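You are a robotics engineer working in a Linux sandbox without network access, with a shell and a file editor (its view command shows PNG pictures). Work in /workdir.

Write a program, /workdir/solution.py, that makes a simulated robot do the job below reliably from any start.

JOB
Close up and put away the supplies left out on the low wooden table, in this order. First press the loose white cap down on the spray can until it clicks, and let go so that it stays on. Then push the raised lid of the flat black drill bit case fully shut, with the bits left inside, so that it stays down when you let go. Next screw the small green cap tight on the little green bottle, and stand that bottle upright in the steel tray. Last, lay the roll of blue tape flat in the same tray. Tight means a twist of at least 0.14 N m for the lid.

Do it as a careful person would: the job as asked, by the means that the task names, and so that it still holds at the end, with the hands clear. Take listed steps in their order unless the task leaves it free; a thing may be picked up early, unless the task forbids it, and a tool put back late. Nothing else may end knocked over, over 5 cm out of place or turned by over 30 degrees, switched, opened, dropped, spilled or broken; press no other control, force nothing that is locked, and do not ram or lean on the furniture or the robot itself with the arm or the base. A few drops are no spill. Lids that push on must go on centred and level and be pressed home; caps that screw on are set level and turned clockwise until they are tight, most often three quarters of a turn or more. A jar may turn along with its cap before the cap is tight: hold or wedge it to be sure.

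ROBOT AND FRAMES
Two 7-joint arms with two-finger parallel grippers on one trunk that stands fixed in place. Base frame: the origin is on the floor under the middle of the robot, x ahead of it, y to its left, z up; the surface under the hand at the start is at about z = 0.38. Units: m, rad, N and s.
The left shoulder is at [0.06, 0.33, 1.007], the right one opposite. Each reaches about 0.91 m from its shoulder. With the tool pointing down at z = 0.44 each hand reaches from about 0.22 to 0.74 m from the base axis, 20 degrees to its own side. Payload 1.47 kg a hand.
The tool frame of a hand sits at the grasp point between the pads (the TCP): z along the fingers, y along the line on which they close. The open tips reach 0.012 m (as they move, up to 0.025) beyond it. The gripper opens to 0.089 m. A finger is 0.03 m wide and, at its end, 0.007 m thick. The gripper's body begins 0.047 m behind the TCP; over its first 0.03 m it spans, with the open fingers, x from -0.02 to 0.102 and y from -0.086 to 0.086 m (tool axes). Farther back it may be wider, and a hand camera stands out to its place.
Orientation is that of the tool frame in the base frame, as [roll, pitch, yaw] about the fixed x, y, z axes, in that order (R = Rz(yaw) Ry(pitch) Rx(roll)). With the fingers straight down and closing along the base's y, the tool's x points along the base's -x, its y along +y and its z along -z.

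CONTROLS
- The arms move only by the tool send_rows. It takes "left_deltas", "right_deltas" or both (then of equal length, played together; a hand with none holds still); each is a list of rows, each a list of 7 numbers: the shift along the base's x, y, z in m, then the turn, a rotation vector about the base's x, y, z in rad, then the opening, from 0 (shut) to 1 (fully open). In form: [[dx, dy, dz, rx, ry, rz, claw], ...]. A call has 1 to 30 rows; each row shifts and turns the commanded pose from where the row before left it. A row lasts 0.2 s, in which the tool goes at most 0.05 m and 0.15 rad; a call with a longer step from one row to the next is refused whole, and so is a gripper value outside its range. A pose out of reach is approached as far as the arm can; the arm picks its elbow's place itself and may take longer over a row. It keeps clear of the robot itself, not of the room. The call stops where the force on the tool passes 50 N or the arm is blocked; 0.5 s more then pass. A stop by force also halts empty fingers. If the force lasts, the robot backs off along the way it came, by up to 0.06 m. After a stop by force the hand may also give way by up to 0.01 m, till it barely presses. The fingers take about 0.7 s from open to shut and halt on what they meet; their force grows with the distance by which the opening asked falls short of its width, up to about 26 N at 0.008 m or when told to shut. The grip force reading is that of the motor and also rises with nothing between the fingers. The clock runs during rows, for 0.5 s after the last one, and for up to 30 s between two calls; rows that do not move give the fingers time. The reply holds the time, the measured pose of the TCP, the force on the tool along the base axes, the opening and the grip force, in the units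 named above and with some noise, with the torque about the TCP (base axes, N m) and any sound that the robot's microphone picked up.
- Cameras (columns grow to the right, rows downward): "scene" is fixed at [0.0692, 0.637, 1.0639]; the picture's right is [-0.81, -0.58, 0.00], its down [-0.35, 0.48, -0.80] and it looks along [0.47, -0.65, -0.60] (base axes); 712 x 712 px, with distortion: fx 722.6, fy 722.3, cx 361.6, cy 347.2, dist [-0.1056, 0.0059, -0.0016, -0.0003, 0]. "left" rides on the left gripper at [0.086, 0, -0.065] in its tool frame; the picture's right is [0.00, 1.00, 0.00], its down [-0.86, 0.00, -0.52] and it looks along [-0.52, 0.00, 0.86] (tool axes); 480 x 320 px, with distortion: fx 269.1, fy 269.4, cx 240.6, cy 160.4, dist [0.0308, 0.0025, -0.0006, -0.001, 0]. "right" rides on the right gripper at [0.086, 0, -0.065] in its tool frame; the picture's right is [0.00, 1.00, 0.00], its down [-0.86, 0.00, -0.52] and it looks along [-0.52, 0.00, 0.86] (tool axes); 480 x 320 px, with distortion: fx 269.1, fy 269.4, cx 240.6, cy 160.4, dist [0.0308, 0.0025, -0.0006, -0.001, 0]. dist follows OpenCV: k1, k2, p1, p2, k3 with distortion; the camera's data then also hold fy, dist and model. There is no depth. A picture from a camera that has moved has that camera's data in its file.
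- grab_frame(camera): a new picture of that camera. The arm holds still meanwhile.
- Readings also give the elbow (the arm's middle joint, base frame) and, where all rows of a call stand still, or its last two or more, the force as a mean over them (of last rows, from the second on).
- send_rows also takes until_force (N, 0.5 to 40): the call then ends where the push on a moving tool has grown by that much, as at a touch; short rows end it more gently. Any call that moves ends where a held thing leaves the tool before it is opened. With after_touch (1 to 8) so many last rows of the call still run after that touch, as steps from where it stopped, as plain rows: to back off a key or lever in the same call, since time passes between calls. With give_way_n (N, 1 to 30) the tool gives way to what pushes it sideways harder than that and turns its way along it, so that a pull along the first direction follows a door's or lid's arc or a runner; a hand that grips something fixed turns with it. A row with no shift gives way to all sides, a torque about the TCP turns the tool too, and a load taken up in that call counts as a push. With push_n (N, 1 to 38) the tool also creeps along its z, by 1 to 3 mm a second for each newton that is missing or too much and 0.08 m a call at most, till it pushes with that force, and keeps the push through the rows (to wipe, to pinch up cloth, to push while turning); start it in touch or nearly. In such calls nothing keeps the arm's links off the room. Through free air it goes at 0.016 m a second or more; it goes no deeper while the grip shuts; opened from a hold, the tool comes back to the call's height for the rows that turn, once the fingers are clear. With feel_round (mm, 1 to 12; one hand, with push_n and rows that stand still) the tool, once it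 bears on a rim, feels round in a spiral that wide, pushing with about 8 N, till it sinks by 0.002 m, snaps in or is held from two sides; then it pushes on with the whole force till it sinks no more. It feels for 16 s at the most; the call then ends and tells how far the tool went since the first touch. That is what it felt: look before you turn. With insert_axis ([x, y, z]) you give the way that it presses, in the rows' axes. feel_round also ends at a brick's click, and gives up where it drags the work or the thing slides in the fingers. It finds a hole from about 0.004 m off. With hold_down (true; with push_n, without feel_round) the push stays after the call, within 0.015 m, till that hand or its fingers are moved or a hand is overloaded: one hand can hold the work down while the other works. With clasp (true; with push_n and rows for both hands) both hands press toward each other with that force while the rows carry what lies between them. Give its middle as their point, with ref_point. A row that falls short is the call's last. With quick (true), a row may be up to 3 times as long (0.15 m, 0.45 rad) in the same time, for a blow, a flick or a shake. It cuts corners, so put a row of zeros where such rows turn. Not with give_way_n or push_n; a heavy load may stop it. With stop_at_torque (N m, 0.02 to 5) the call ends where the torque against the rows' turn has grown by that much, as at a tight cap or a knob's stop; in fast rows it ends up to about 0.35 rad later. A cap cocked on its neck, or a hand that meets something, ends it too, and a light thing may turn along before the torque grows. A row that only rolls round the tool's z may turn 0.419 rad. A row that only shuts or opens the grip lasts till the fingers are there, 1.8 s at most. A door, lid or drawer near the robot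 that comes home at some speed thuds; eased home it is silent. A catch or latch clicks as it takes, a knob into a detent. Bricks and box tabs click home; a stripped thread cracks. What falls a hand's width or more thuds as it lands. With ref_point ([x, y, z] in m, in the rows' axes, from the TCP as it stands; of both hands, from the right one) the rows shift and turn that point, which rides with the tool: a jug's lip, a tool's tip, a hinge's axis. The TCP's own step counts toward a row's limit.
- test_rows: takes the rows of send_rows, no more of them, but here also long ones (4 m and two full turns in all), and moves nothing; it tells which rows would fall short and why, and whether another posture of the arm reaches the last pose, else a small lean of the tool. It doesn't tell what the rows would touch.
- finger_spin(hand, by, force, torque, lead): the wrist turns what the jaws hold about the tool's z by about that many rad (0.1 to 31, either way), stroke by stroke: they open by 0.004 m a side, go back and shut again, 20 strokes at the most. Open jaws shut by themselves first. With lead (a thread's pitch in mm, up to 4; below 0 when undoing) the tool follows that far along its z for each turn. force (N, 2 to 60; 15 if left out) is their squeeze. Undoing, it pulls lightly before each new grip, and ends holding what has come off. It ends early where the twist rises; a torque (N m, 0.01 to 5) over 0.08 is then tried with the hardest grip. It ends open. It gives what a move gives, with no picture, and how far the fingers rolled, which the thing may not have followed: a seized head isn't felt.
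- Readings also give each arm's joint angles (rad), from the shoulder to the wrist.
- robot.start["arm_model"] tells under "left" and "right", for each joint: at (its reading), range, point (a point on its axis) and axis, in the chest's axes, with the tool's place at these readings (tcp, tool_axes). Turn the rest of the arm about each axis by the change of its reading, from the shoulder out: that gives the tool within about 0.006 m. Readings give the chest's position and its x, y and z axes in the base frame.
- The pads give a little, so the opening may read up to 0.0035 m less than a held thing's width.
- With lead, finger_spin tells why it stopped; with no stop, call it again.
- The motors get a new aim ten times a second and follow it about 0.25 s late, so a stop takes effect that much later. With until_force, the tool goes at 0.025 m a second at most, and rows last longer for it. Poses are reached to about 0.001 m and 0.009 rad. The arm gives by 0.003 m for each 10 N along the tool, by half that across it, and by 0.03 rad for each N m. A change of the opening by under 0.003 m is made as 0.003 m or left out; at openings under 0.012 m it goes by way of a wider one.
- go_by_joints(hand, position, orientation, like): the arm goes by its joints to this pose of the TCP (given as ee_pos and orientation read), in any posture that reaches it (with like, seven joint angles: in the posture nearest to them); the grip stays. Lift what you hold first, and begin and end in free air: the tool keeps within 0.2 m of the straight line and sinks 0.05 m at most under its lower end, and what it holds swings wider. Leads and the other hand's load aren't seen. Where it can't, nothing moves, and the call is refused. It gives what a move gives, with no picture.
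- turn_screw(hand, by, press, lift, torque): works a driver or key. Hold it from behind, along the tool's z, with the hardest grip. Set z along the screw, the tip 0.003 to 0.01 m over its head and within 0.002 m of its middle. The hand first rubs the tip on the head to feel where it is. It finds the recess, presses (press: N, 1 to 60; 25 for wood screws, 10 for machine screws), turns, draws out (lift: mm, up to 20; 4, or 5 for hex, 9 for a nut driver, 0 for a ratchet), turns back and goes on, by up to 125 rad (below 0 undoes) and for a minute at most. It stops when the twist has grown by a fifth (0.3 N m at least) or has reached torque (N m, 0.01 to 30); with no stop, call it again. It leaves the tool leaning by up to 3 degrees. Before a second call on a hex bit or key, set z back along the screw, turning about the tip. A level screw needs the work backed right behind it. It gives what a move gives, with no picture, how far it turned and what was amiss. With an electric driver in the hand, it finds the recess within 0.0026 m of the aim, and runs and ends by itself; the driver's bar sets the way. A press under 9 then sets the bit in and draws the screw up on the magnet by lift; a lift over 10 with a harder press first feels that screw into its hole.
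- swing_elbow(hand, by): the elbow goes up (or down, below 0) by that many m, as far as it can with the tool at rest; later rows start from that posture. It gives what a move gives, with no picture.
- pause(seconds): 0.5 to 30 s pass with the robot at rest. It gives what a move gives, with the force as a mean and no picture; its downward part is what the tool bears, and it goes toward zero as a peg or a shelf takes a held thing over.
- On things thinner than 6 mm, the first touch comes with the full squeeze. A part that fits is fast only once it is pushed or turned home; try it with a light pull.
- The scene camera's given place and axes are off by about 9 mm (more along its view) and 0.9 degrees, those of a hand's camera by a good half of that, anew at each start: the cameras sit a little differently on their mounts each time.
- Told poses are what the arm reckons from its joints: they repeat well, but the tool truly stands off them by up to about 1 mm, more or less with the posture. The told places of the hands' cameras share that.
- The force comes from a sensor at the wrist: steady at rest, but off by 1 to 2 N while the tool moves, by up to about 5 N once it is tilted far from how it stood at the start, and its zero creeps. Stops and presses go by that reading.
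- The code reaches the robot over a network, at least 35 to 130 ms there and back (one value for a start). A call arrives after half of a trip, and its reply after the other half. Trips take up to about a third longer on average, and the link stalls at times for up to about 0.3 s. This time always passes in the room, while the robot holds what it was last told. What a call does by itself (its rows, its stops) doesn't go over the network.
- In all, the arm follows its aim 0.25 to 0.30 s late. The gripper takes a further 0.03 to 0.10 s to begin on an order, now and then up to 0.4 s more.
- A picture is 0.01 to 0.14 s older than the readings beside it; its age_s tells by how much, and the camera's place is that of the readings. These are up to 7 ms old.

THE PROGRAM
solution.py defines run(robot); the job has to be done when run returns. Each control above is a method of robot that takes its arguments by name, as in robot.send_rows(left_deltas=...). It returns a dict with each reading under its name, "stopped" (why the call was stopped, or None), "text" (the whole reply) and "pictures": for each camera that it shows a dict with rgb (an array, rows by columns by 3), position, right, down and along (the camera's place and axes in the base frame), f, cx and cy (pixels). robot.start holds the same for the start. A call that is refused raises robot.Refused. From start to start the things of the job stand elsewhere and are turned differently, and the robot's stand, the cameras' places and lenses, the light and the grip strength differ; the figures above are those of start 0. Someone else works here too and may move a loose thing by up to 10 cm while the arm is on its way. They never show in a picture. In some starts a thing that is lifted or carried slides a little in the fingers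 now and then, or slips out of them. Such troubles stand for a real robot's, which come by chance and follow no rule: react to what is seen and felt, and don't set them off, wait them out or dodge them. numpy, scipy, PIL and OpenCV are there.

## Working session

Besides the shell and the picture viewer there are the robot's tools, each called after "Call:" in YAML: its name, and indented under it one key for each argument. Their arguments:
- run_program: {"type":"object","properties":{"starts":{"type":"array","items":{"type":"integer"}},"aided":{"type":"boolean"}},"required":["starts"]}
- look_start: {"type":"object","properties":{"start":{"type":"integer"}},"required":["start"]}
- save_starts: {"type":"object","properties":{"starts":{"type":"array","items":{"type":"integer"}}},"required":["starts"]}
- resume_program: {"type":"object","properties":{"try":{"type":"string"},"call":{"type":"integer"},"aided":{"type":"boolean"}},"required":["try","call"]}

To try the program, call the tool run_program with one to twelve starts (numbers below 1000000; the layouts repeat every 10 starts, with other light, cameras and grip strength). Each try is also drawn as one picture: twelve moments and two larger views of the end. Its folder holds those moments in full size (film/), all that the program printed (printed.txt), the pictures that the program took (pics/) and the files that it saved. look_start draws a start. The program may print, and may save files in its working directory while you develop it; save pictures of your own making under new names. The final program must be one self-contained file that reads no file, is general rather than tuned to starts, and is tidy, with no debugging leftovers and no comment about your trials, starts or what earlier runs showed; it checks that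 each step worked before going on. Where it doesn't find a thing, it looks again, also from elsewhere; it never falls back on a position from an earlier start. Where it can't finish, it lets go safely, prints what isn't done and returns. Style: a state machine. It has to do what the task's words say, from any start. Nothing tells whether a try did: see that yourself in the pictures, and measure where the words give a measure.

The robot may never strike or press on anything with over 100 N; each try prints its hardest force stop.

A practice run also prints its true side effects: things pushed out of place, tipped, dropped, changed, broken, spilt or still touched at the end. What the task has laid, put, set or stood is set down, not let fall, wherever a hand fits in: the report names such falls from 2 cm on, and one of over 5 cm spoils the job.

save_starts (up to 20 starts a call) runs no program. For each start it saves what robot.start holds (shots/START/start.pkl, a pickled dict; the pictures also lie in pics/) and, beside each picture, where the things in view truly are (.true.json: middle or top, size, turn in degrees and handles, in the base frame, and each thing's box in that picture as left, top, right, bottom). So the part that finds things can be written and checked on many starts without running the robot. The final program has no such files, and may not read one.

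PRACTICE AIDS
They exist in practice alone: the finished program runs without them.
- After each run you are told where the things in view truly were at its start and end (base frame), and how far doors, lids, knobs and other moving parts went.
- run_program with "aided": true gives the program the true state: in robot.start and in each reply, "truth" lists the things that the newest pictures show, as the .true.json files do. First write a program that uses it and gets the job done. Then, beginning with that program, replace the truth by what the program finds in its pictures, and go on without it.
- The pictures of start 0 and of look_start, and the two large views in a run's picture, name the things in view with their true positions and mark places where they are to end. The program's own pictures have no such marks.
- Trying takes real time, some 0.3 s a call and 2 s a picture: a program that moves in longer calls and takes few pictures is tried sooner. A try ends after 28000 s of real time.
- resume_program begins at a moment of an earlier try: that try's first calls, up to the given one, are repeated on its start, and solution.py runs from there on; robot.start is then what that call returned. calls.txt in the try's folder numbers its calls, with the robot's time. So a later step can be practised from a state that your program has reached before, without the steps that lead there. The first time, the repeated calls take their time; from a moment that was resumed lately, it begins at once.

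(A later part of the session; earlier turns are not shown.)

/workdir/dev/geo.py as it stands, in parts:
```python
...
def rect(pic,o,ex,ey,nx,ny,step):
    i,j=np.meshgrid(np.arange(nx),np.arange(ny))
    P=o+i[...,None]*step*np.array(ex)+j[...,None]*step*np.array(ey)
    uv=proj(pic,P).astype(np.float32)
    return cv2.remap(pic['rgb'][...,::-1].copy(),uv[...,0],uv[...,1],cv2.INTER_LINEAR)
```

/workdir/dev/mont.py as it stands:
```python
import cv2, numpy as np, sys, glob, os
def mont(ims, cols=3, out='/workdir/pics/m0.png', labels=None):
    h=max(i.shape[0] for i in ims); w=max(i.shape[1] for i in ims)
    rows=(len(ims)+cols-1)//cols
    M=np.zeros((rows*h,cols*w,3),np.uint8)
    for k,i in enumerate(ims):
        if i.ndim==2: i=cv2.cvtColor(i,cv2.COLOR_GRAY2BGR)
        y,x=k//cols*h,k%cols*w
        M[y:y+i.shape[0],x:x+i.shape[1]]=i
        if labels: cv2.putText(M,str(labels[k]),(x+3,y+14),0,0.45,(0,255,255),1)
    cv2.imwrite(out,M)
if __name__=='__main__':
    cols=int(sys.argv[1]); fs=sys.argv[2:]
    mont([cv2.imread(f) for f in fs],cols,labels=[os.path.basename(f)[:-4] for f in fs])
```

View /workdir/start0/pics/000_scene.png

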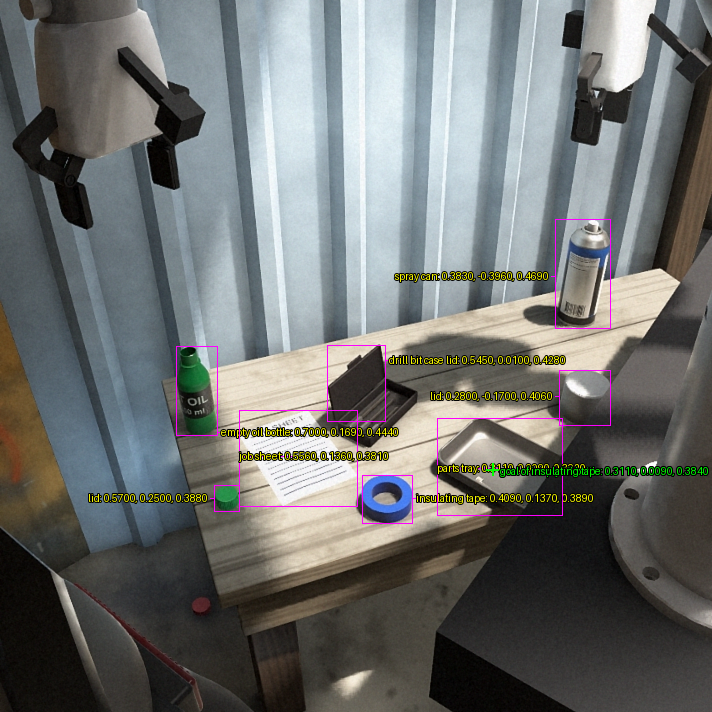

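```bash
cd /workdir; cat > dev/ds.py <<'E'
import pickle, numpy as np, cv2, sys
sys.path.insert(0,'/workdir/dev')
from mont import mont
np.set_printoptions(precision=4,suppress=True,linewidth=200)
def load(k,run='011'):
    S=pickle.load(open(f'/workdir/runs/{run}_start{k}/shots.pkl','rb'))
    return S[:-1],S[-1]['T']
E
python3 -c "
import sys; sys.path.insert(0,'dev')
from ds import *
for k in (0,3):
    S,T=load(k)
    ims=[s['pic']['rgb'][...,::-1] for s in S if s['cam']!='scene']
    mont(ims,4,f'pics/m{k}.png',[s['cam']+' '+s['tag'] for s in S if s['cam']!='scene'])
for n,t in T.items(): print(n,t)
"
```

```text
spray can {'name': 'spray can', 'centre': [0.337, -0.251, 0.469], 'size': [0.066, 0.066, 0.179], 'yaw': 43.0, 'tilt': 0, 'foot_top_z': [0.38, 0.559]}
drill bit case lid {'name': 'drill bit case lid', 'centre': [0.545, 0.11, 0.428], 'handles': [[0.551, 0.11, 0.46]], 'moves': 'turns', 'axis': [0.0, 1.0, 0.0], 'pivot': [0.538, 0.11, 0.4], 'now': 100.0, 'shut_open': [0.0, 120.0]}
empty oil bottle {'name': 'empty oil bottle', 'centre': [0.709, 0.258, 0.444], 'size': [0.044, 0.044, 0.128], 'yaw': 143.0, 'tilt': 0, 'foot_top_z': [0.38, 0.508]}
bolt dish {'name': 'bolt dish', 'top': [0.417, -0.084, 0.384], 'size': [0.142, 0.092], 'yaw': -74.0}
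insulating tape {'name': 'insulating tape', 'centre': [0.43, 0.22, 0.389], 'size': [0.062, 0.062, 0.019], 'yaw': -90.0, 'tilt': 0, 'foot_top_z': [0.38, 0.399]}
box bolt {'name': 'box bolt', 'centre': [0.459, -0.082, 0.39], 'size': [0.014, 0.014, 0.022], 'yaw': -109.0, 'tilt': 74, 'foot_top_z': [0.379, 0.401]}
parts tray {'name': 'parts tray', 'centre': [0.417, -0.084, 0.392], 'size': [0.16, 0.11, 0.025], 'yaw': -74.0, 'tilt': 0, 'foot_top_z': [0.38, 0.405]}
drill bit {'name': 'drill bit', 'centre': [0.496, 0.12, 0.387], 'size': [0.075, 0.007, 0.006], 'yaw': -90.0, 'tilt': 1, 'foot_top_z': [0.383, 0.391]}
wcap {'name': 'lid', 'centre': [0.28, -0.07, 0.406], 'size': [0.066, 0.066, 0.051], 'yaw': -90.0, 'tilt': 0, 'foot_top_z': [0.38, 0.431]}
drill bit case {'name': 'drill bit case', 'centre': [0.51, 0.11, 0.39], 'size': [0.12, 0.056, 0.02], 'yaw': -90.0, 'tilt': 0, 'foot_top_z': [0.38, 0.4]}
job sheet {'name': 'job sheet', 'centre': [0.556, 0.235, 0.381], 'corners': [[0.645, 0.252, 0.38], [0.511, 0.314, 0.38], [0.466, 0.219, 0.381], [0.601, 0.157, 0.38]], 'top_z': 0.382, 'own_corners': [[0.511, 0.314, 0.38], [0.466, 0.219, 0.381], [0.601, 0.157, 0.38], [0.645, 0.252, 0.38]], 'lies_open': 1.0}
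gcap {'name': 'lid', 'centre': [0.57, 0.35, 0.388], 'size': [0.028, 0.028, 0.016], 'yaw': -90.0, 'tilt': 0, 'foot_top_z': [0.38, 0.396]}
```

View /workdir/pics/m0.png

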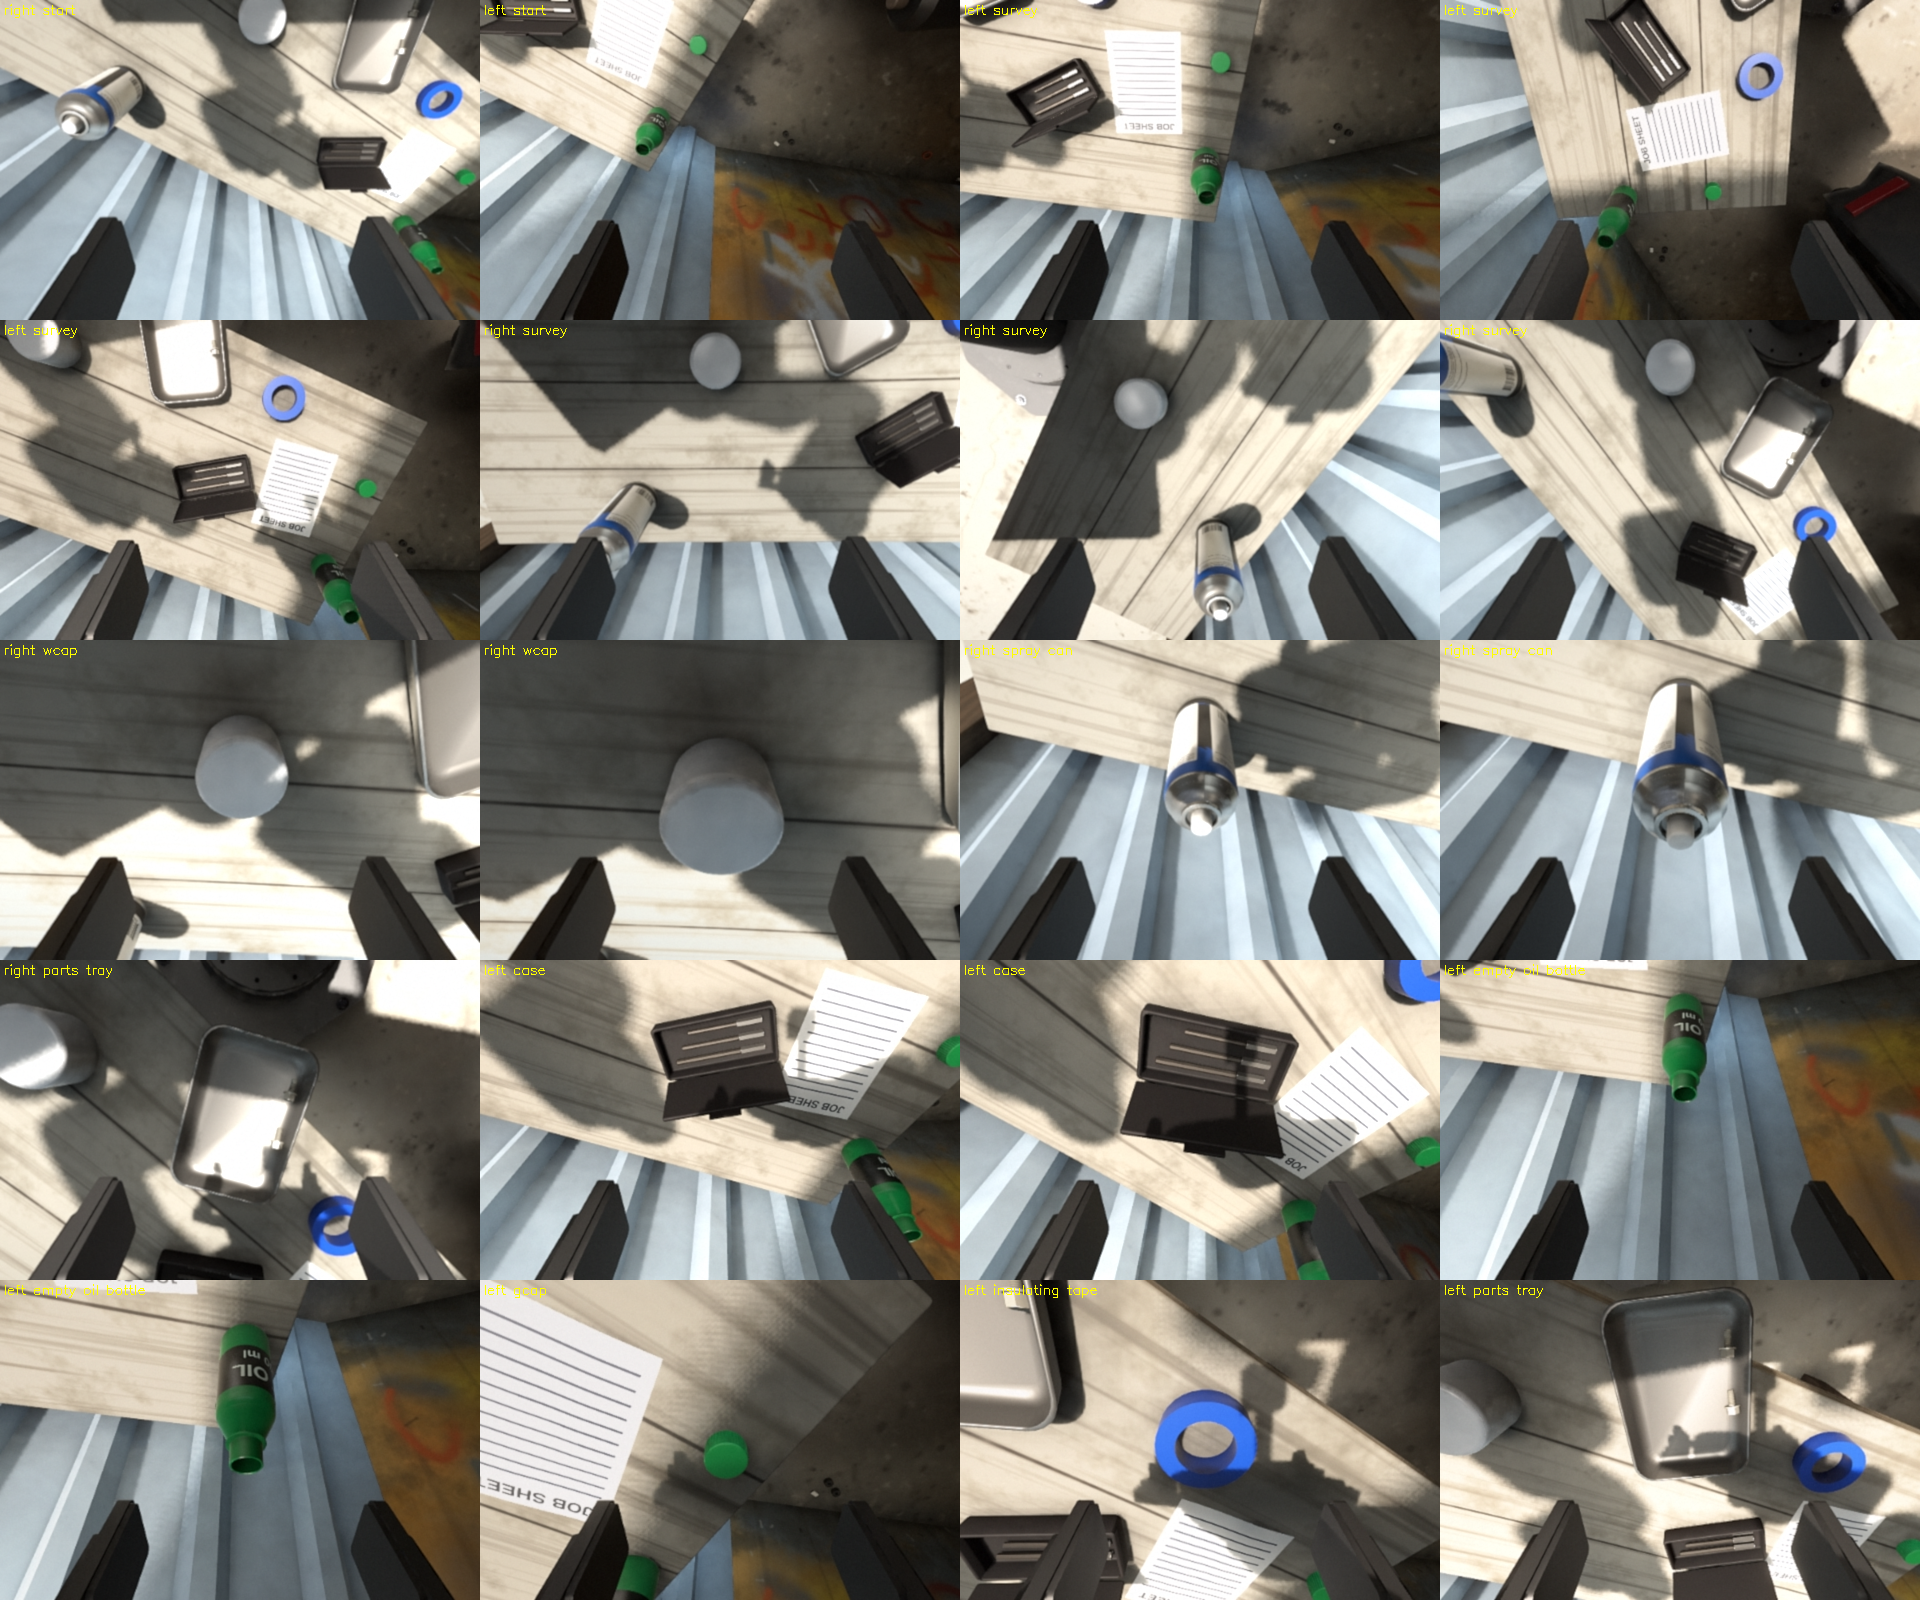

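```bash
cd /workdir; python3 -c "
import sys; sys.path.insert(0,'dev')
from ds import *
ims=[];lab=[]
for k in range(1,12):
    S,T=load(k)
    for i in (1,2,8):
        s=S[i] if S[0]['cam']=='scene' else S[i]
    H=[s for s in S if s['cam']!='scene']
    for i in (0,4,7,10):
        ims.append(cv2.resize(H[i]['pic']['rgb'][...,::-1],None,fx=.66,fy=.66,interpolation=cv2.INTER_AREA)); lab.append(f'{k} '+H[i]['cam']+' '+H[i]['tag'])
mont(ims,6,'pics/m0.png',lab)
"
```

```text
(no output)
```

View /workdir/pics/m0.png

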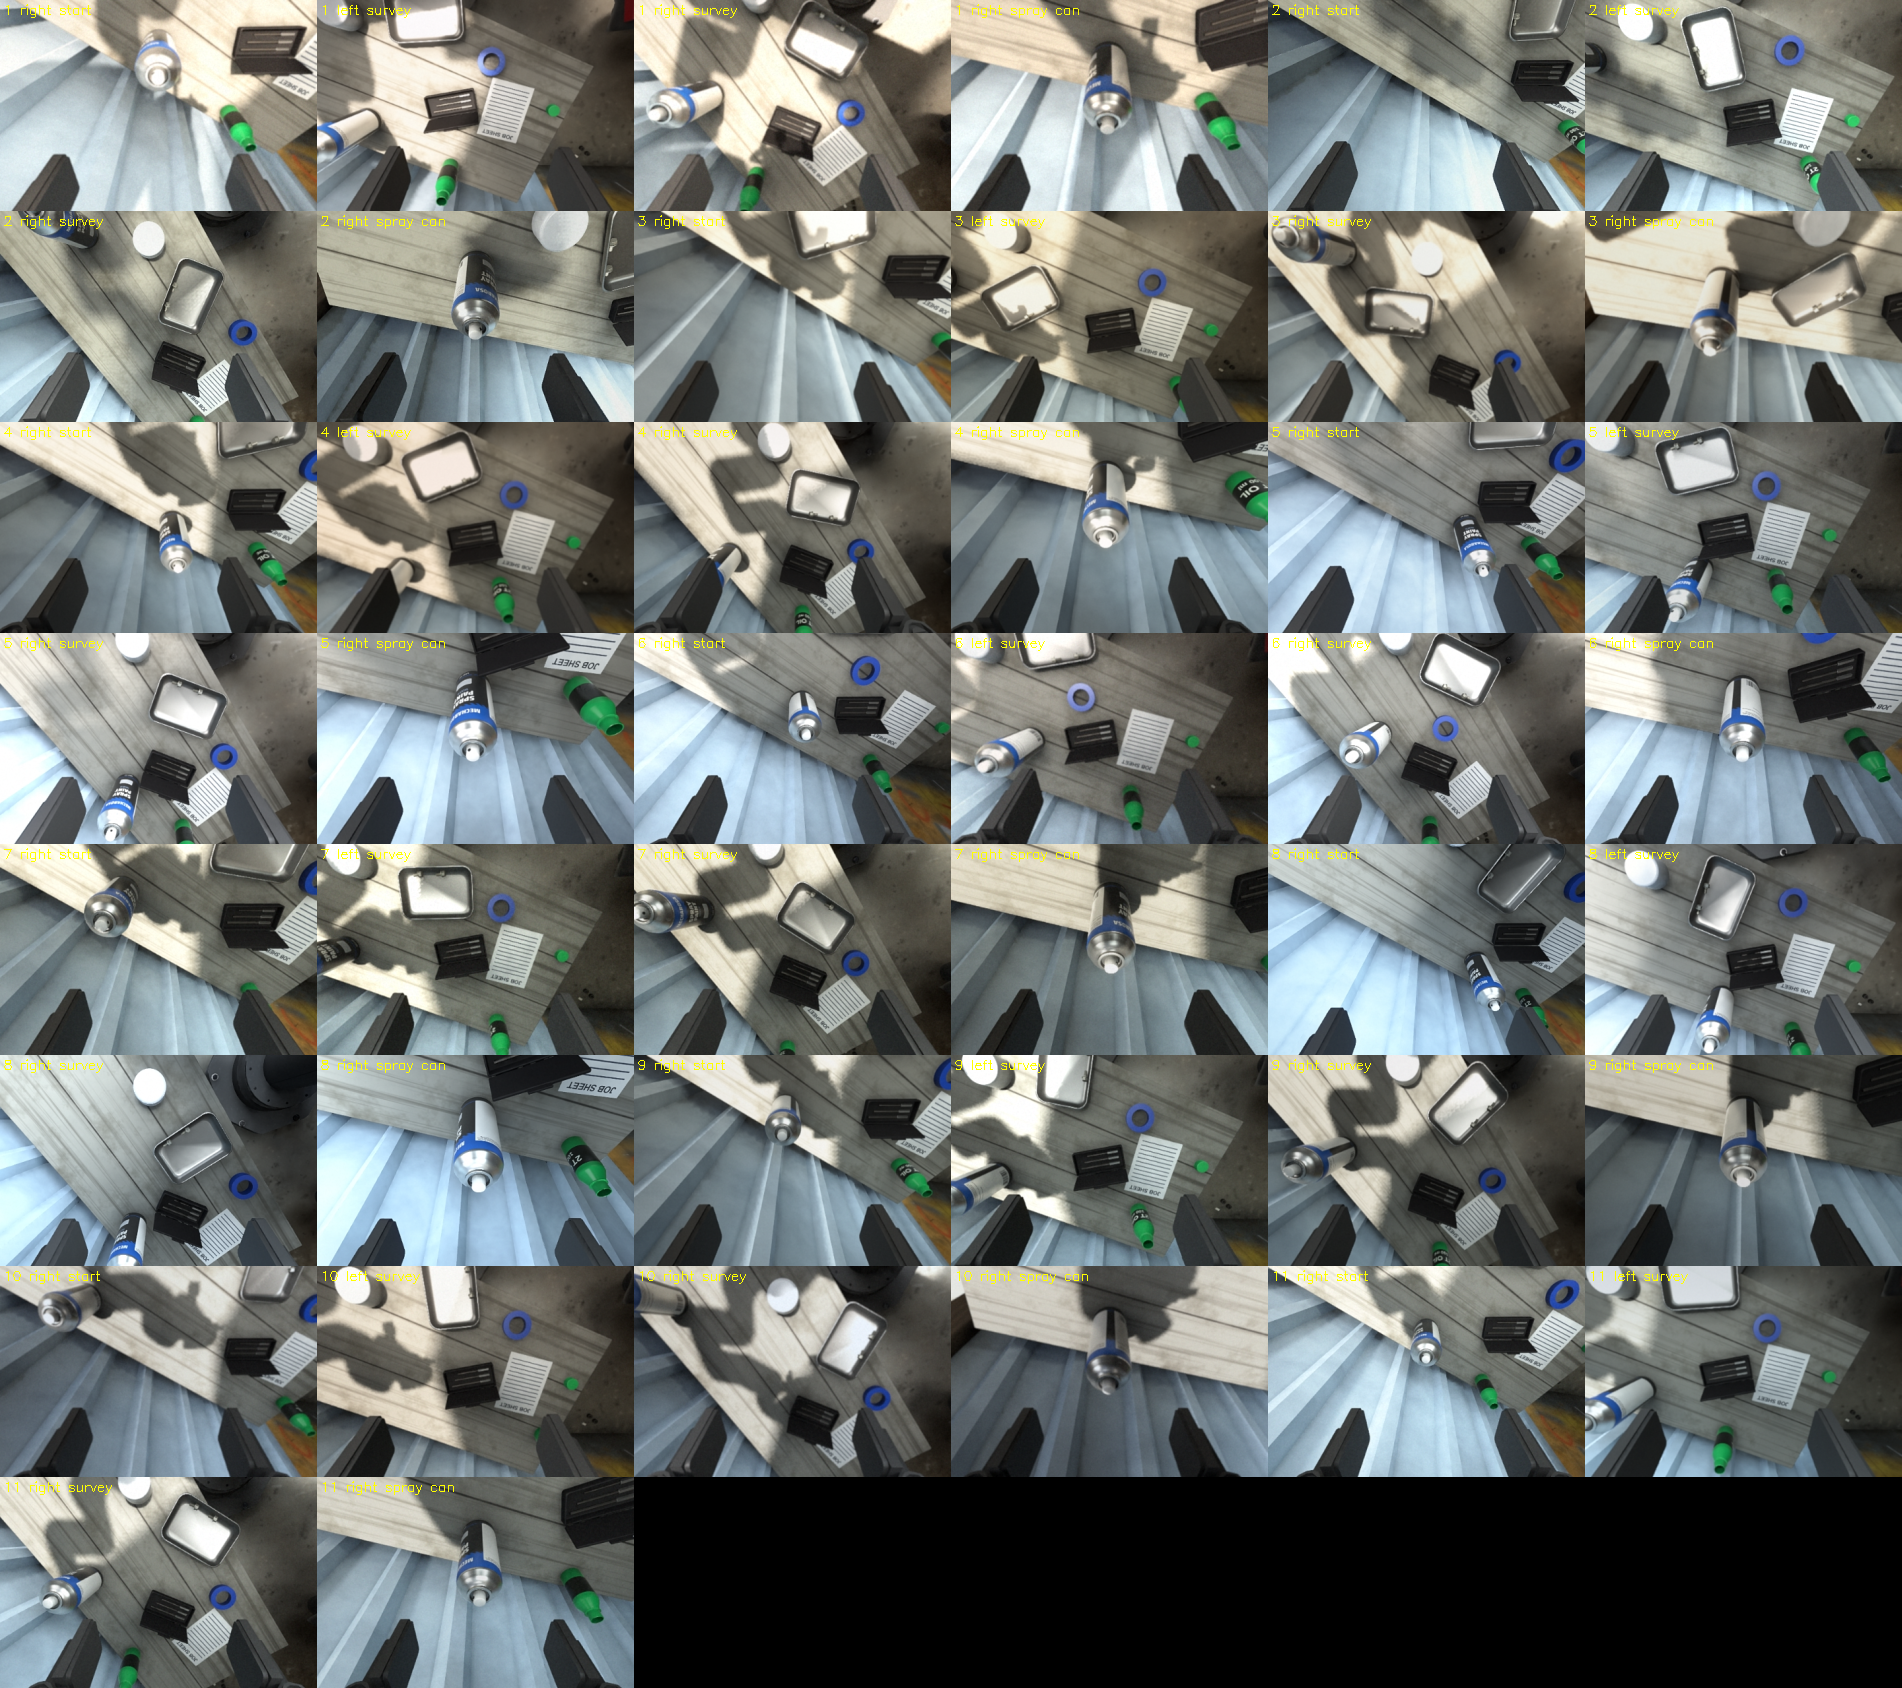

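```bash
cd /workdir; python3 -c "
import sys; sys.path.insert(0,'dev')
from ds import *
import matplotlib
" 2>&1 | tail -1
cat > dev/lay.py <<'E'
from ds import *
A=-0.579; n=np.array([np.cos(A),np.sin(A)]); t=np.array([-n[1],n[0]])
ims=[]
for k in range(10):
    S,T=load(k); piv=np.array(T['drill bit case lid']['pivot'][:2]); wall=0.614+(piv-[0.538,0.06])@n
    st=0.002; o=np.array([0.85,0.55,0.38])
    from geo import rect,proj
    acc=[]
    for s in S:
        if s['tag'] in('survey','start') and s['cam']!='scene':
            pic=dict(s['pic']); im=pic['rgb'].copy(); im[215:]=0; pic['rgb']=im
            r=rect(pic,o,(0,-1,0),(-1,0,0),600,400,st).astype(np.float32); r[r.sum(-1)==0]=np.nan; acc.append(r)
    import warnings; warnings.simplefilter('ignore')
    M=np.nan_to_num(np.nanmedian(np.array(acc),0)).astype(np.uint8).copy()
    px=lambda p:(int((o[1]-p[1])/st),int((o[0]-p[0])/st))
    for nm,r in(('spray can',.033),('wcap',.033),('empty oil bottle',.022),('gcap',.014)):
        cv2.circle(M,px(T[nm]['centre']),int(r/st),(0,0,255),1)
    for sh,c in(((.06,.33),(0,255,0)),((.06,-.33),(0,255,255))):
        cv2.circle(M,px(sh),int(.66/st),c,1)
    cv2.circle(M,px((.06,-.33)),int(.55/st),(0,160,255),1)
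    cv2.line(M,px(n*wall+t*1),px(n*wall-t*1),(255,0,255),1)
    ims.append(M)
    f=lambda nm:'%s(%.2f,%.2f)'%(nm[:5],(np.array(T[nm]['centre'][:2])-piv)@t,wall-np.array(T[nm]['centre'][:2])@n)
    print(k,piv,round(wall,3),*[f(x) for x in('spray can','wcap','empty oil bottle','gcap','insulating tape','parts tray','drill bit case','job sheet')],T['parts tray']['yaw'],S[1]['pose'][0],S[2]['pose'][0] if S[2]['pose'] else S[0]['pose'][0])
mont(ims,3,'/workdir/pics/m0.png',list(range(10)))
E
cd dev; python3 lay.py; python3 -c "
import pickle,numpy as np
s=pickle.load(open('/workdir/shots/0/start.pkl','rb'))
print(s.keys()); print(s['arm_model'])"
```

```text
ModuleNotFoundError: No module named 'matplotlib'
0 [0.538 0.01 ] 0.641 spray(-0.42,0.10) wcap(-0.29,0.31) empty(0.22,0.15) gcap(0.22,0.30) insul(0.04,0.37) parts(-0.13,0.39) drill(-0.02,0.22) job s(0.12,0.25) -5.0 [ 0.3375 -0.1987  0.7793] [0.5915 0.2908 0.7997]
1 [0.538 0.01 ] 0.641 spray(-0.19,0.10) wcap(-0.29,0.31) empty(0.04,0.06) gcap(0.22,0.30) insul(0.03,0.35) parts(-0.14,0.38) drill(-0.02,0.22) job s(0.11,0.25) 83.0 [ 0.5214 -0.2054  0.7009] [0.5498 0.2135 0.7452]
2 [0.588 0.06 ] 0.656 spray(-0.39,0.20) wcap(-0.29,0.31) empty(0.18,0.16) gcap(0.22,0.30) insul(0.01,0.39) parts(-0.14,0.32) drill(-0.02,0.22) job s(0.11,0.25) -177.0 [ 0.4964 -0.2067  0.7291] [0.5127 0.2461 0.7634]
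3 [0.538 0.11 ] 0.587 spray(-0.41,0.17) wcap(-0.29,0.31) empty(0.22,0.13) gcap(0.22,0.30) insul(0.03,0.35) parts(-0.23,0.19) drill(-0.02,0.22) job s(0.11,0.25) -74.0 [ 0.4851 -0.1623  0.7242] [0.4226 0.1887 0.7598]
4 [0.538 0.06 ] 0.614 spray(-0.15,0.06) wcap(-0.29,0.31) empty(0.10,0.12) gcap(0.22,0.30) insul(0.03,0.35) parts(-0.14,0.34) drill(-0.02,0.22) job s(0.11,0.25) -79.0 [ 0.4283 -0.1737  0.7148] [0.4717 0.2438 0.7766]
5 [0.538 0.06 ] 0.614 spray(-0.04,0.10) wcap(-0.29,0.31) empty(0.15,0.15) gcap(0.22,0.30) insul(0.03,0.35) parts(-0.12,0.34) drill(-0.02,0.22) job s(0.11,0.25) 92.0 [ 0.4443 -0.1282  0.7236] [0.3748 0.272  0.7239]
6 [0.538 0.01 ] 0.641 spray(-0.15,0.15) wcap(-0.29,0.31) empty(0.14,0.11) gcap(0.22,0.30) insul(-0.07,0.29) parts(-0.16,0.39) drill(-0.02,0.22) job s(0.11,0.25) -91.0 [ 0.4322 -0.1664  0.754 ] [0.603  0.2435 0.799 ]
7 [0.538 0.11 ] 0.587 spray(-0.27,0.11) wcap(-0.29,0.31) empty(0.15,0.07) gcap(0.22,0.30) insul(0.03,0.35) parts(-0.11,0.32) drill(-0.02,0.22) job s(0.11,0.25) 81.0 [ 0.4543 -0.0896  0.7012] [0.5262 0.2687 0.7289]
8 [ 0.538 -0.19 ] 0.751 spray(-0.05,0.09) wcap(-0.29,0.31) empty(0.16,0.08) gcap(0.22,0.30) insul(0.01,0.38) parts(-0.13,0.32) drill(-0.02,0.22) job s(0.11,0.25) 147.0 [ 0.3925 -0.4259  0.7574] [0.462  0.0257 0.7981]
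9 [0.538 0.01 ] 0.641 spray(-0.23,0.09) wcap(-0.29,0.31) empty(0.13,0.13) gcap(0.22,0.30) insul(0.03,0.35) parts(-0.15,0.38) drill(-0.02,0.22) job s(0.11,0.25) -21.0 [ 0.4764 -0.2257  0.7588] [0.6118 0.1911 0.767 ]
dict_keys(['stopped', 'text', 'time', 'left_ee_pos', 'left_orientation', 'left_contact_force', 'left_torque', 'left_opening', 'left_finger_force', 'left_joint angles', 'left_elbow', 'right_ee_pos', 'right_orientation', 'right_contact_force', 'right_torque', 'right_opening', 'right_finger_force', 'right_joint angles', 'right_elbow', 'chest position', 'chest axes', 'pictures', 'arm_model'])
{'left': {'at': [-0.57491, 0.55885, 0.70564, 1.95529, -0.49672, 0.80652, -2.73179], 'range': [[-3.05433, 3.05433], [-2.02458, 2.05949], [-3.05433, 3.05433], [-0.05236, 3.15905], [-3.05433, 3.05433], [-1.65806, 3.10669], [-3.05433, 3.05433]], 'point': [[0.06, 0.33, 0.0], [0.06, 0.33, 0.0], [0.1904, 0.4145, 0.2484], [0.2373, 0.4043, 0.2272], [0.5221, 0.321, 0.0393], [0.5221, 0.321, 0.0393], [0.5918, 0.2908, -0.0577]], 'axis': [[0.0, 0.0, -1.0], [-0.5438, 0.8392, 0.0], [-0.445, -0.2883, -0.8478], [0.0474, 0.9378, -0.3438], [-0.6621, 0.2873, 0.6922], [0.3981, 0.9173, 0.0001], [0.0001, -0.0001, 1.0]], 'slides': [False, False, False, False, False, False, False], 'tcp': [0.5917, 0.2908, -0.2075], 'tool_axes': [[-1.0, -0.0003, 0.0001], [-0.0003, 1.0, 0.0001], [-0.0001, 0.0001, -1.0]]}, 'right': {'at': [1.14755, -0.16074, -0.76341, 2.82324, -0.26023, 0.44768, -2.51519], 'range': [[-3.05433, 3.05433], [-2.02458, 2.05949], [-3.05433, 3.05433], [-0.05236, 3.15905], [-3.05433, 3.05433], [-1.65806, 3.10669], [-3.05433, 3.05433]], 'point': [[0.06, -0.33, 0.0], [0.06, -0.33, 0.0], [0.0407, -0.3727, 0.2892], [0.0892, -0.3535, 0.2953], [0.276, -0.2434, 0.019], [0.276, -0.2434, 0.019], [0.3376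, -0.1989, -0.0779]], 'axis': [[0.0, 0.0, 1.0], [-0.9118, 0.4107, 0.0], [-0.0657, -0.1459, 0.9871], [-0.3784, 0.919, 0.1106], [0.3514, 0.2532, -0.9013], [-0.586, 0.8103, -0.0008], [0.0008, -0.0004, -1.0]], 'slides': [False, False, False, False, False, False, False], 'tcp': [0.3377, -0.1989, -0.2277], 'tool_axes': [[-1.0, 0.0003, -0.0008], [0.0002, 1.0, -0.0004], [0.0008, -0.0004, -1.0]]}}
```

View /workdir/pics/m0.png

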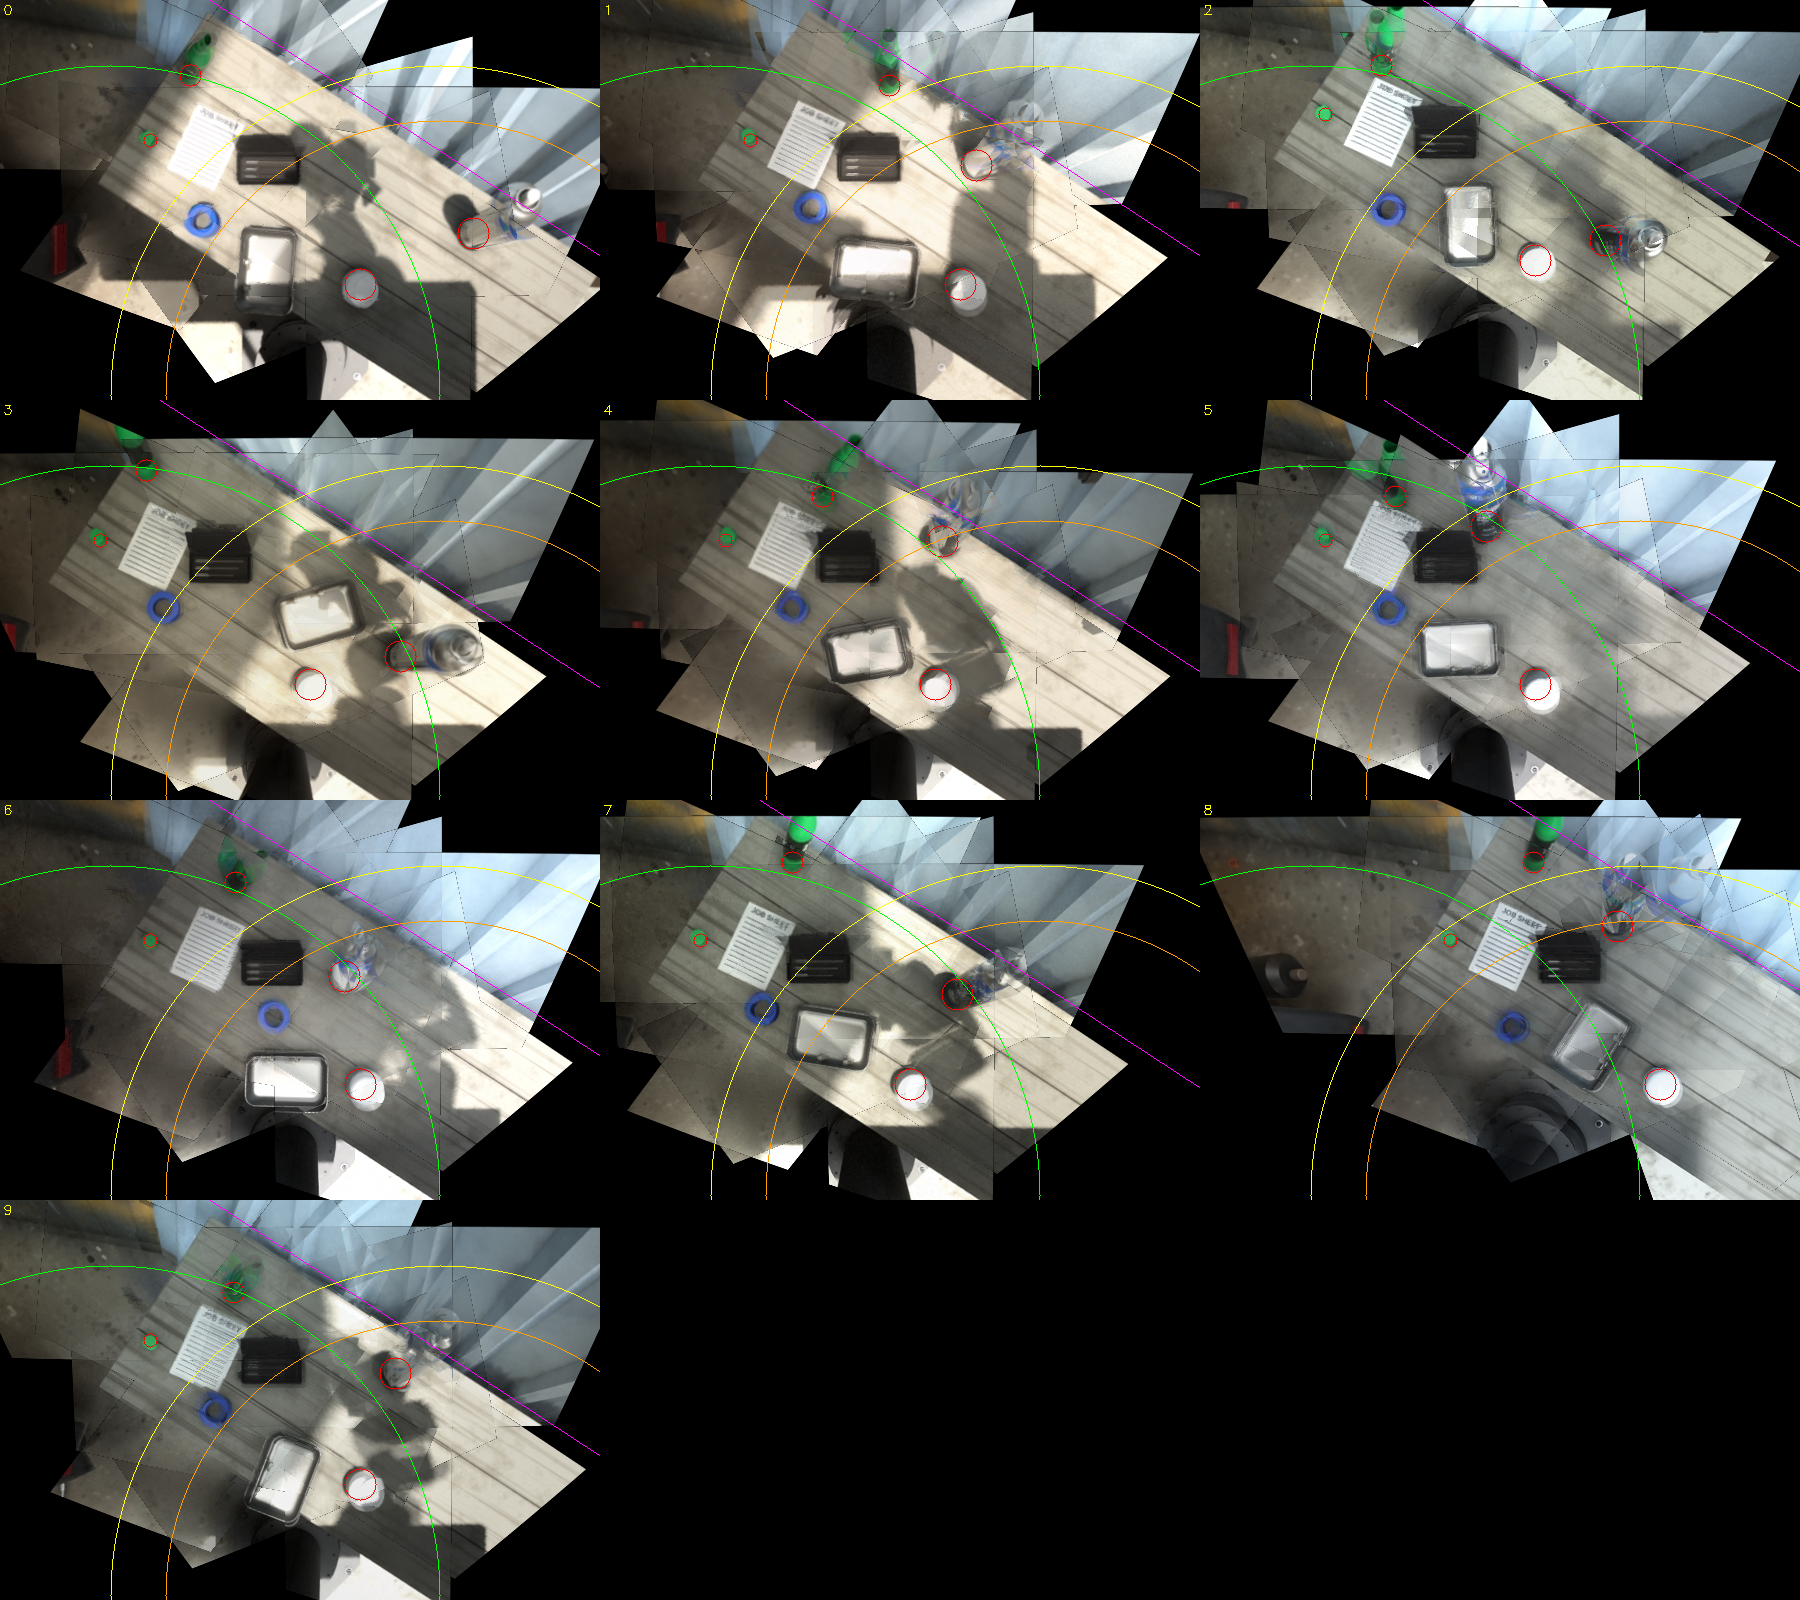

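```bash
cd /workdir; grep -h -B1 "      q" runs/008_start5/printed.txt | cut -c1-150 | tail -60; cat > dev/kin.py <<'E'
import numpy as np, pickle
from scipy.spatial.transform import Rotation as Rot
M=pickle.load(open('/workdir/shots/0/start.pkl','rb'))['arm_model']
def Rdown(yaw=0., tilt=0.):
    return Rot.from_euler('z',yaw).as_matrix()@Rot.from_euler('y',-tilt).as_matrix()@np.diag([-1,1,-1.])
class Arm:
    def __init__(s,m):
        s.at=np.array(m['at']); s.lim=np.array(m['range']); s.pt=np.array(m['point'])+[0,0,1.007]; s.ax=np.array(m['axis']); s.ax/=np.linalg.norm(s.ax,axis=1)[:,None]
        s.tcp=np.array(m['tcp'])+[0,0,1.007]; s.R=np.array(m['tool_axes']).T
    def fk(s,q):
        q=np.atleast_2d(q); N=len(q); R=np.tile(np.eye(3),(N,1,1)); t=np.zeros((N,3)); P=[];A=[]
        for i in range(7):
            P.append(R@s.pt[i]+t); A.append(R@s.ax[i])
            r=Rot.from_rotvec((q[:,i]-s.at[i])[:,None]*s.ax[i]).as_matrix()
            t=t+np.einsum('nij,nj->ni',R,s.pt[i]-r@s.pt[i]); R=R@r
        return R@s.tcp+t,R@s.R,np.stack(P,1),np.stack(A,1)
    def ik(s,p,R,q0,it=60,pull=None):
        q=np.array(q0,float).copy()
        for k in range(it):
            x,Q,P,A=s.fk(q)
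            e=np.concatenate([p-x,0.3*Rot.from_matrix(R@Q.transpose(0,2,1)).as_rotvec()],1)
            J=np.concatenate([np.cross(A,x[:,None]-P),0.3*A],2).transpose(0,2,1)
            Ji=J.transpose(0,2,1)@np.linalg.inv(J@J.transpose(0,2,1)+1e-4*np.eye(6))
            d=np.einsum('nij,nj->ni',Ji,e)
            if pull is not None and k<it-10:
                g=pull(q); d+=g-np.einsum('nij,nj->ni',Ji@J,g)
            d*=np.minimum(1,0.3/np.abs(d).max(1))[:,None]
            q=np.clip(q+d,s.lim[:,0],s.lim[:,1])
        return q,np.linalg.norm(e,axis=1)
arms={h:Arm(M[h]) for h in M}
E
cd dev; python3 -c "
from kin import *
np.set_printoptions(precision=3,suppress=True,linewidth=200)
for h in arms:
    x,R,P,A=arms[h].fk(np.zeros(7)); print(h,x,R[0],P[0],A[0],sep='\n')
"
```

```text
move l t 57.6 [0.4993, 0.1596, 0.6003] [-3.141, 0.351, 2.744] F [-0.1, 0.1, 0.4] T [0.0, 0.01, -0.01] o 0.071 0.2 []
      q [-0.073, 0.909, 0.284, 2.009, -2.276, 0.147, -1.211]
move l t 59.3 [0.6342, 0.1686, 0.5568] [3.14, 0.351, 2.74] F [0.9, -0.4, 0.8] T [0.06, 0.14, 0.0] o 0.071 0.1 []
      q [0.48, 1.393, -0.557, 1.229, -1.815, -0.538, -1.11]
move l t 60.7 [0.6556, 0.1607, 0.5105] [3.136, 0.349, 2.744] F [0.6, -0.4, -0.2] T [0.06, 0.07, 0.01] o 0.071 0.0 []
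      q [0.403, 1.813, -0.904, 0.508, -1.845, -0.738, -0.59]
--
move l t 63.7 [0.6574, 0.1608, 0.5608] [3.134, 0.351, 2.742] F [0.2, -0.1, 0.4] T [0.02, 0.05, -0.01] o 0.0218 21.0 []
      q [0.503, 1.545, -0.733, 0.944, -1.85, -0.679, -0.853]
move l t 66.3 [0.4505, 0.1596, 0.5599] [3.138, 0.346, 2.745] F [0.4, -0.4, -0.2] T [0.05, 0.05, 0.0] o 0.0218 20.5 []
      q [0.99, 1.223, -0.654, 2.271, -0.695, -0.764, -2.073]
--
move l t 68.3 [0.4412, -0.0895, 0.56] [3.136, 0.351, 2.744] F [0.6, 0.0, 0.0] T [0.0, 0.08, -0.02] o 0.0218 21.1 []
      q [1.045, 1.115, -0.281, 1.817, -0.698, -0.099, -1.874]
move l t 69.6 [0.4422, -0.0909, 0.5182] [3.138, 0.356, 2.744] F [-0.1, 0.5, 5.6] T [0.05, -0.03, 0.0] o 0.0218 20.6 []
      q [1.061, 1.255, -0.304, 1.709, -0.675, -0.134, -1.847]
--
move l t 73.2 [0.4385, -0.0883, 0.6385] [3.138, 0.34, 2.74] F [0.1, -0.1, -0.1] T [0.03, 0.03, 0.0] o 0.0714 0.0 []
      q [0.948, 0.855, -0.173, 1.967, -0.77, 0.028, -1.922]
--
move l t 76.6 [0.52, 0.2994, 0.6401] [3.142, -0.011, -3.142] F [-0.2, 0.2, 0.0] T [-0.02, -0.03, -0.01] o 0.0491 0.1 []
      q [-0.281, 0.728, 0.278, 2.168, -0.595, 0.332, -2.642]
move r t 79.7 [0.392, -0.1507, 0.7005] [-3.14, 0.501, -2.543] F [0.0, 0.0, 0.1] T [-0.01, 0.0, 0.0] o 0.0889 0.1 []
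      q [1.141, 0.754, -0.778, 2.77, -0.623, -0.888, -2.525]
move r t 81.3 [0.3923, -0.1502, 0.6157] [3.126, 0.92, -2.3] F [0.3, 0.0, 0.5] T [-0.05, 0.07, 0.04] o 0.0889 0.1 ['right hand out of reach, approached
      q [0.632, 1.414, -0.335, 2.409, -0.422, -1.655, -3.06]
move r t 82.1 [0.3951, -0.1488, 0.5863] [3.117, 0.934, -2.297] F [0.1, -0.1, 0.5] T [-0.04, 0.06, 0.04] o 0.0889 0.0 ['right hand out of reach, approa
      q [0.609, 1.51, -0.314, 2.293, -0.412, -1.651, -3.063]
move r t 84.9 [0.4365, -0.0924, 0.4544] [-3.14, 0.995, -2.239] F [0.4, -0.2, 0.6] T [-0.04, 0.08, 0.08] o 0.0889 0.0 []
      q [0.656, 1.923, -0.295, 1.602, -0.265, -1.44, -2.944]
--
move l t 89.2 [0.5696, 0.301, 0.4501] [3.142, -0.011, -3.142] F [-0.1, 0.0, -0.2] T [-0.01, -0.01, -0.01] o 0.0491 0.0 []
      q [-0.145, 1.372, 0.147, 1.569, -0.606, 0.257, -2.665]
move l t 90.7 [0.5704, 0.3007, 0.4094] [-3.14, -0.011, -3.142] F [-0.4, 0.0, 0.3] T [0.0, -0.07, 0.0] o 0.0491 0.2 []
      q [-0.136, 1.511, 0.148, 1.424, -0.604, 0.262, -2.681]
--
move l t 93.7 [0.5689, 0.3013, 0.62] [3.142, -0.012, -3.142] F [-0.3, 0.3, -0.3] T [-0.02, -0.04, -0.01] o 0.0277 20.5 []
      q [-0.265, 0.871, 0.284, 1.95, -0.567, 0.414, -2.69]
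move l t 97.5 [0.4502, 0.1505, 0.62] [-3.138, -0.012, -1.145] F [-0.3, -0.1, 0.1] T [0.01, -0.03, -0.01] o 0.0277 21.0 []
      q [0.49, 0.709, -0.03, 2.304, 0.202, 0.12, -0.874]
move l t 101.3 [0.4501, 0.1011, 0.62] [3.14, -0.011, 0.854] F [-0.3, -0.1, 0.0] T [0.02, -0.04, -0.01] o 0.0277 20.6 []
      q [1.007, 0.812, -0.368, 2.149, 0.885, 0.332, 0.745]
move l t 102.9 [0.4403, -0.0888, 0.6193] [-3.14, -0.012, 1.255] F [0.1, 0.1, -0.8] T [0.0, 0.01, 0.0] o 0.0277 20.7 []
      q [1.321, 1.059, -0.524, 1.681, 0.805, 0.637, 1.602]
--
move l t 105.1 [0.44, -0.0884, 0.5599] [-3.141, -0.011, 1.253] F [-0.3, 0.2, -0.4] T [-0.02, -0.04, 0.0] o 0.0277 20.5 []
      q [1.262, 1.203, -0.45, 1.581, 0.838, 0.567, 1.587]
left
[[-0.041  0.33   1.889]]
[[-1.  0. -0.]
 [-0. -1. -0.]
 [-0. -0.  1.]]
[[ 0.06   0.33   1.007]
 [ 0.06   0.33   1.007]
 [ 0.06   0.33   1.3  ]
 [ 0.113  0.33   1.3  ]
 [ 0.035  0.33   1.643]
 [ 0.035  0.33   1.643]
 [-0.041  0.33   1.739]]
[[ 0.  0. -1.]
 [-0.  1.  0.]
 [-0.  0. -1.]
 [-0.  1.  0.]
 [-0.  0. -1.]
 [-0.  1.  0.]
 [ 0.  0. -1.]]
right
[[-0.041 -0.33   1.889]]
[[-1. -0. -0.]
 [-0. -1.  0.]
 [-0.  0.  1.]]
[[ 0.06  -0.33   1.007]
 [ 0.06  -0.33   1.007]
 [ 0.06  -0.33   1.3  ]
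 [ 0.113 -0.33   1.3  ]
 [ 0.035 -0.33   1.643]
 [ 0.035 -0.33   1.643]
 [-0.041 -0.33   1.739]]
[[ 0.  0.  1.]
 [-0.  1.  0.]
 [ 0. -0.  1.]
 [ 0.  1. -0.]
 [ 0.  0.  1.]
 [-0.  1. -0.]
 [-0.  0.  1.]]
```

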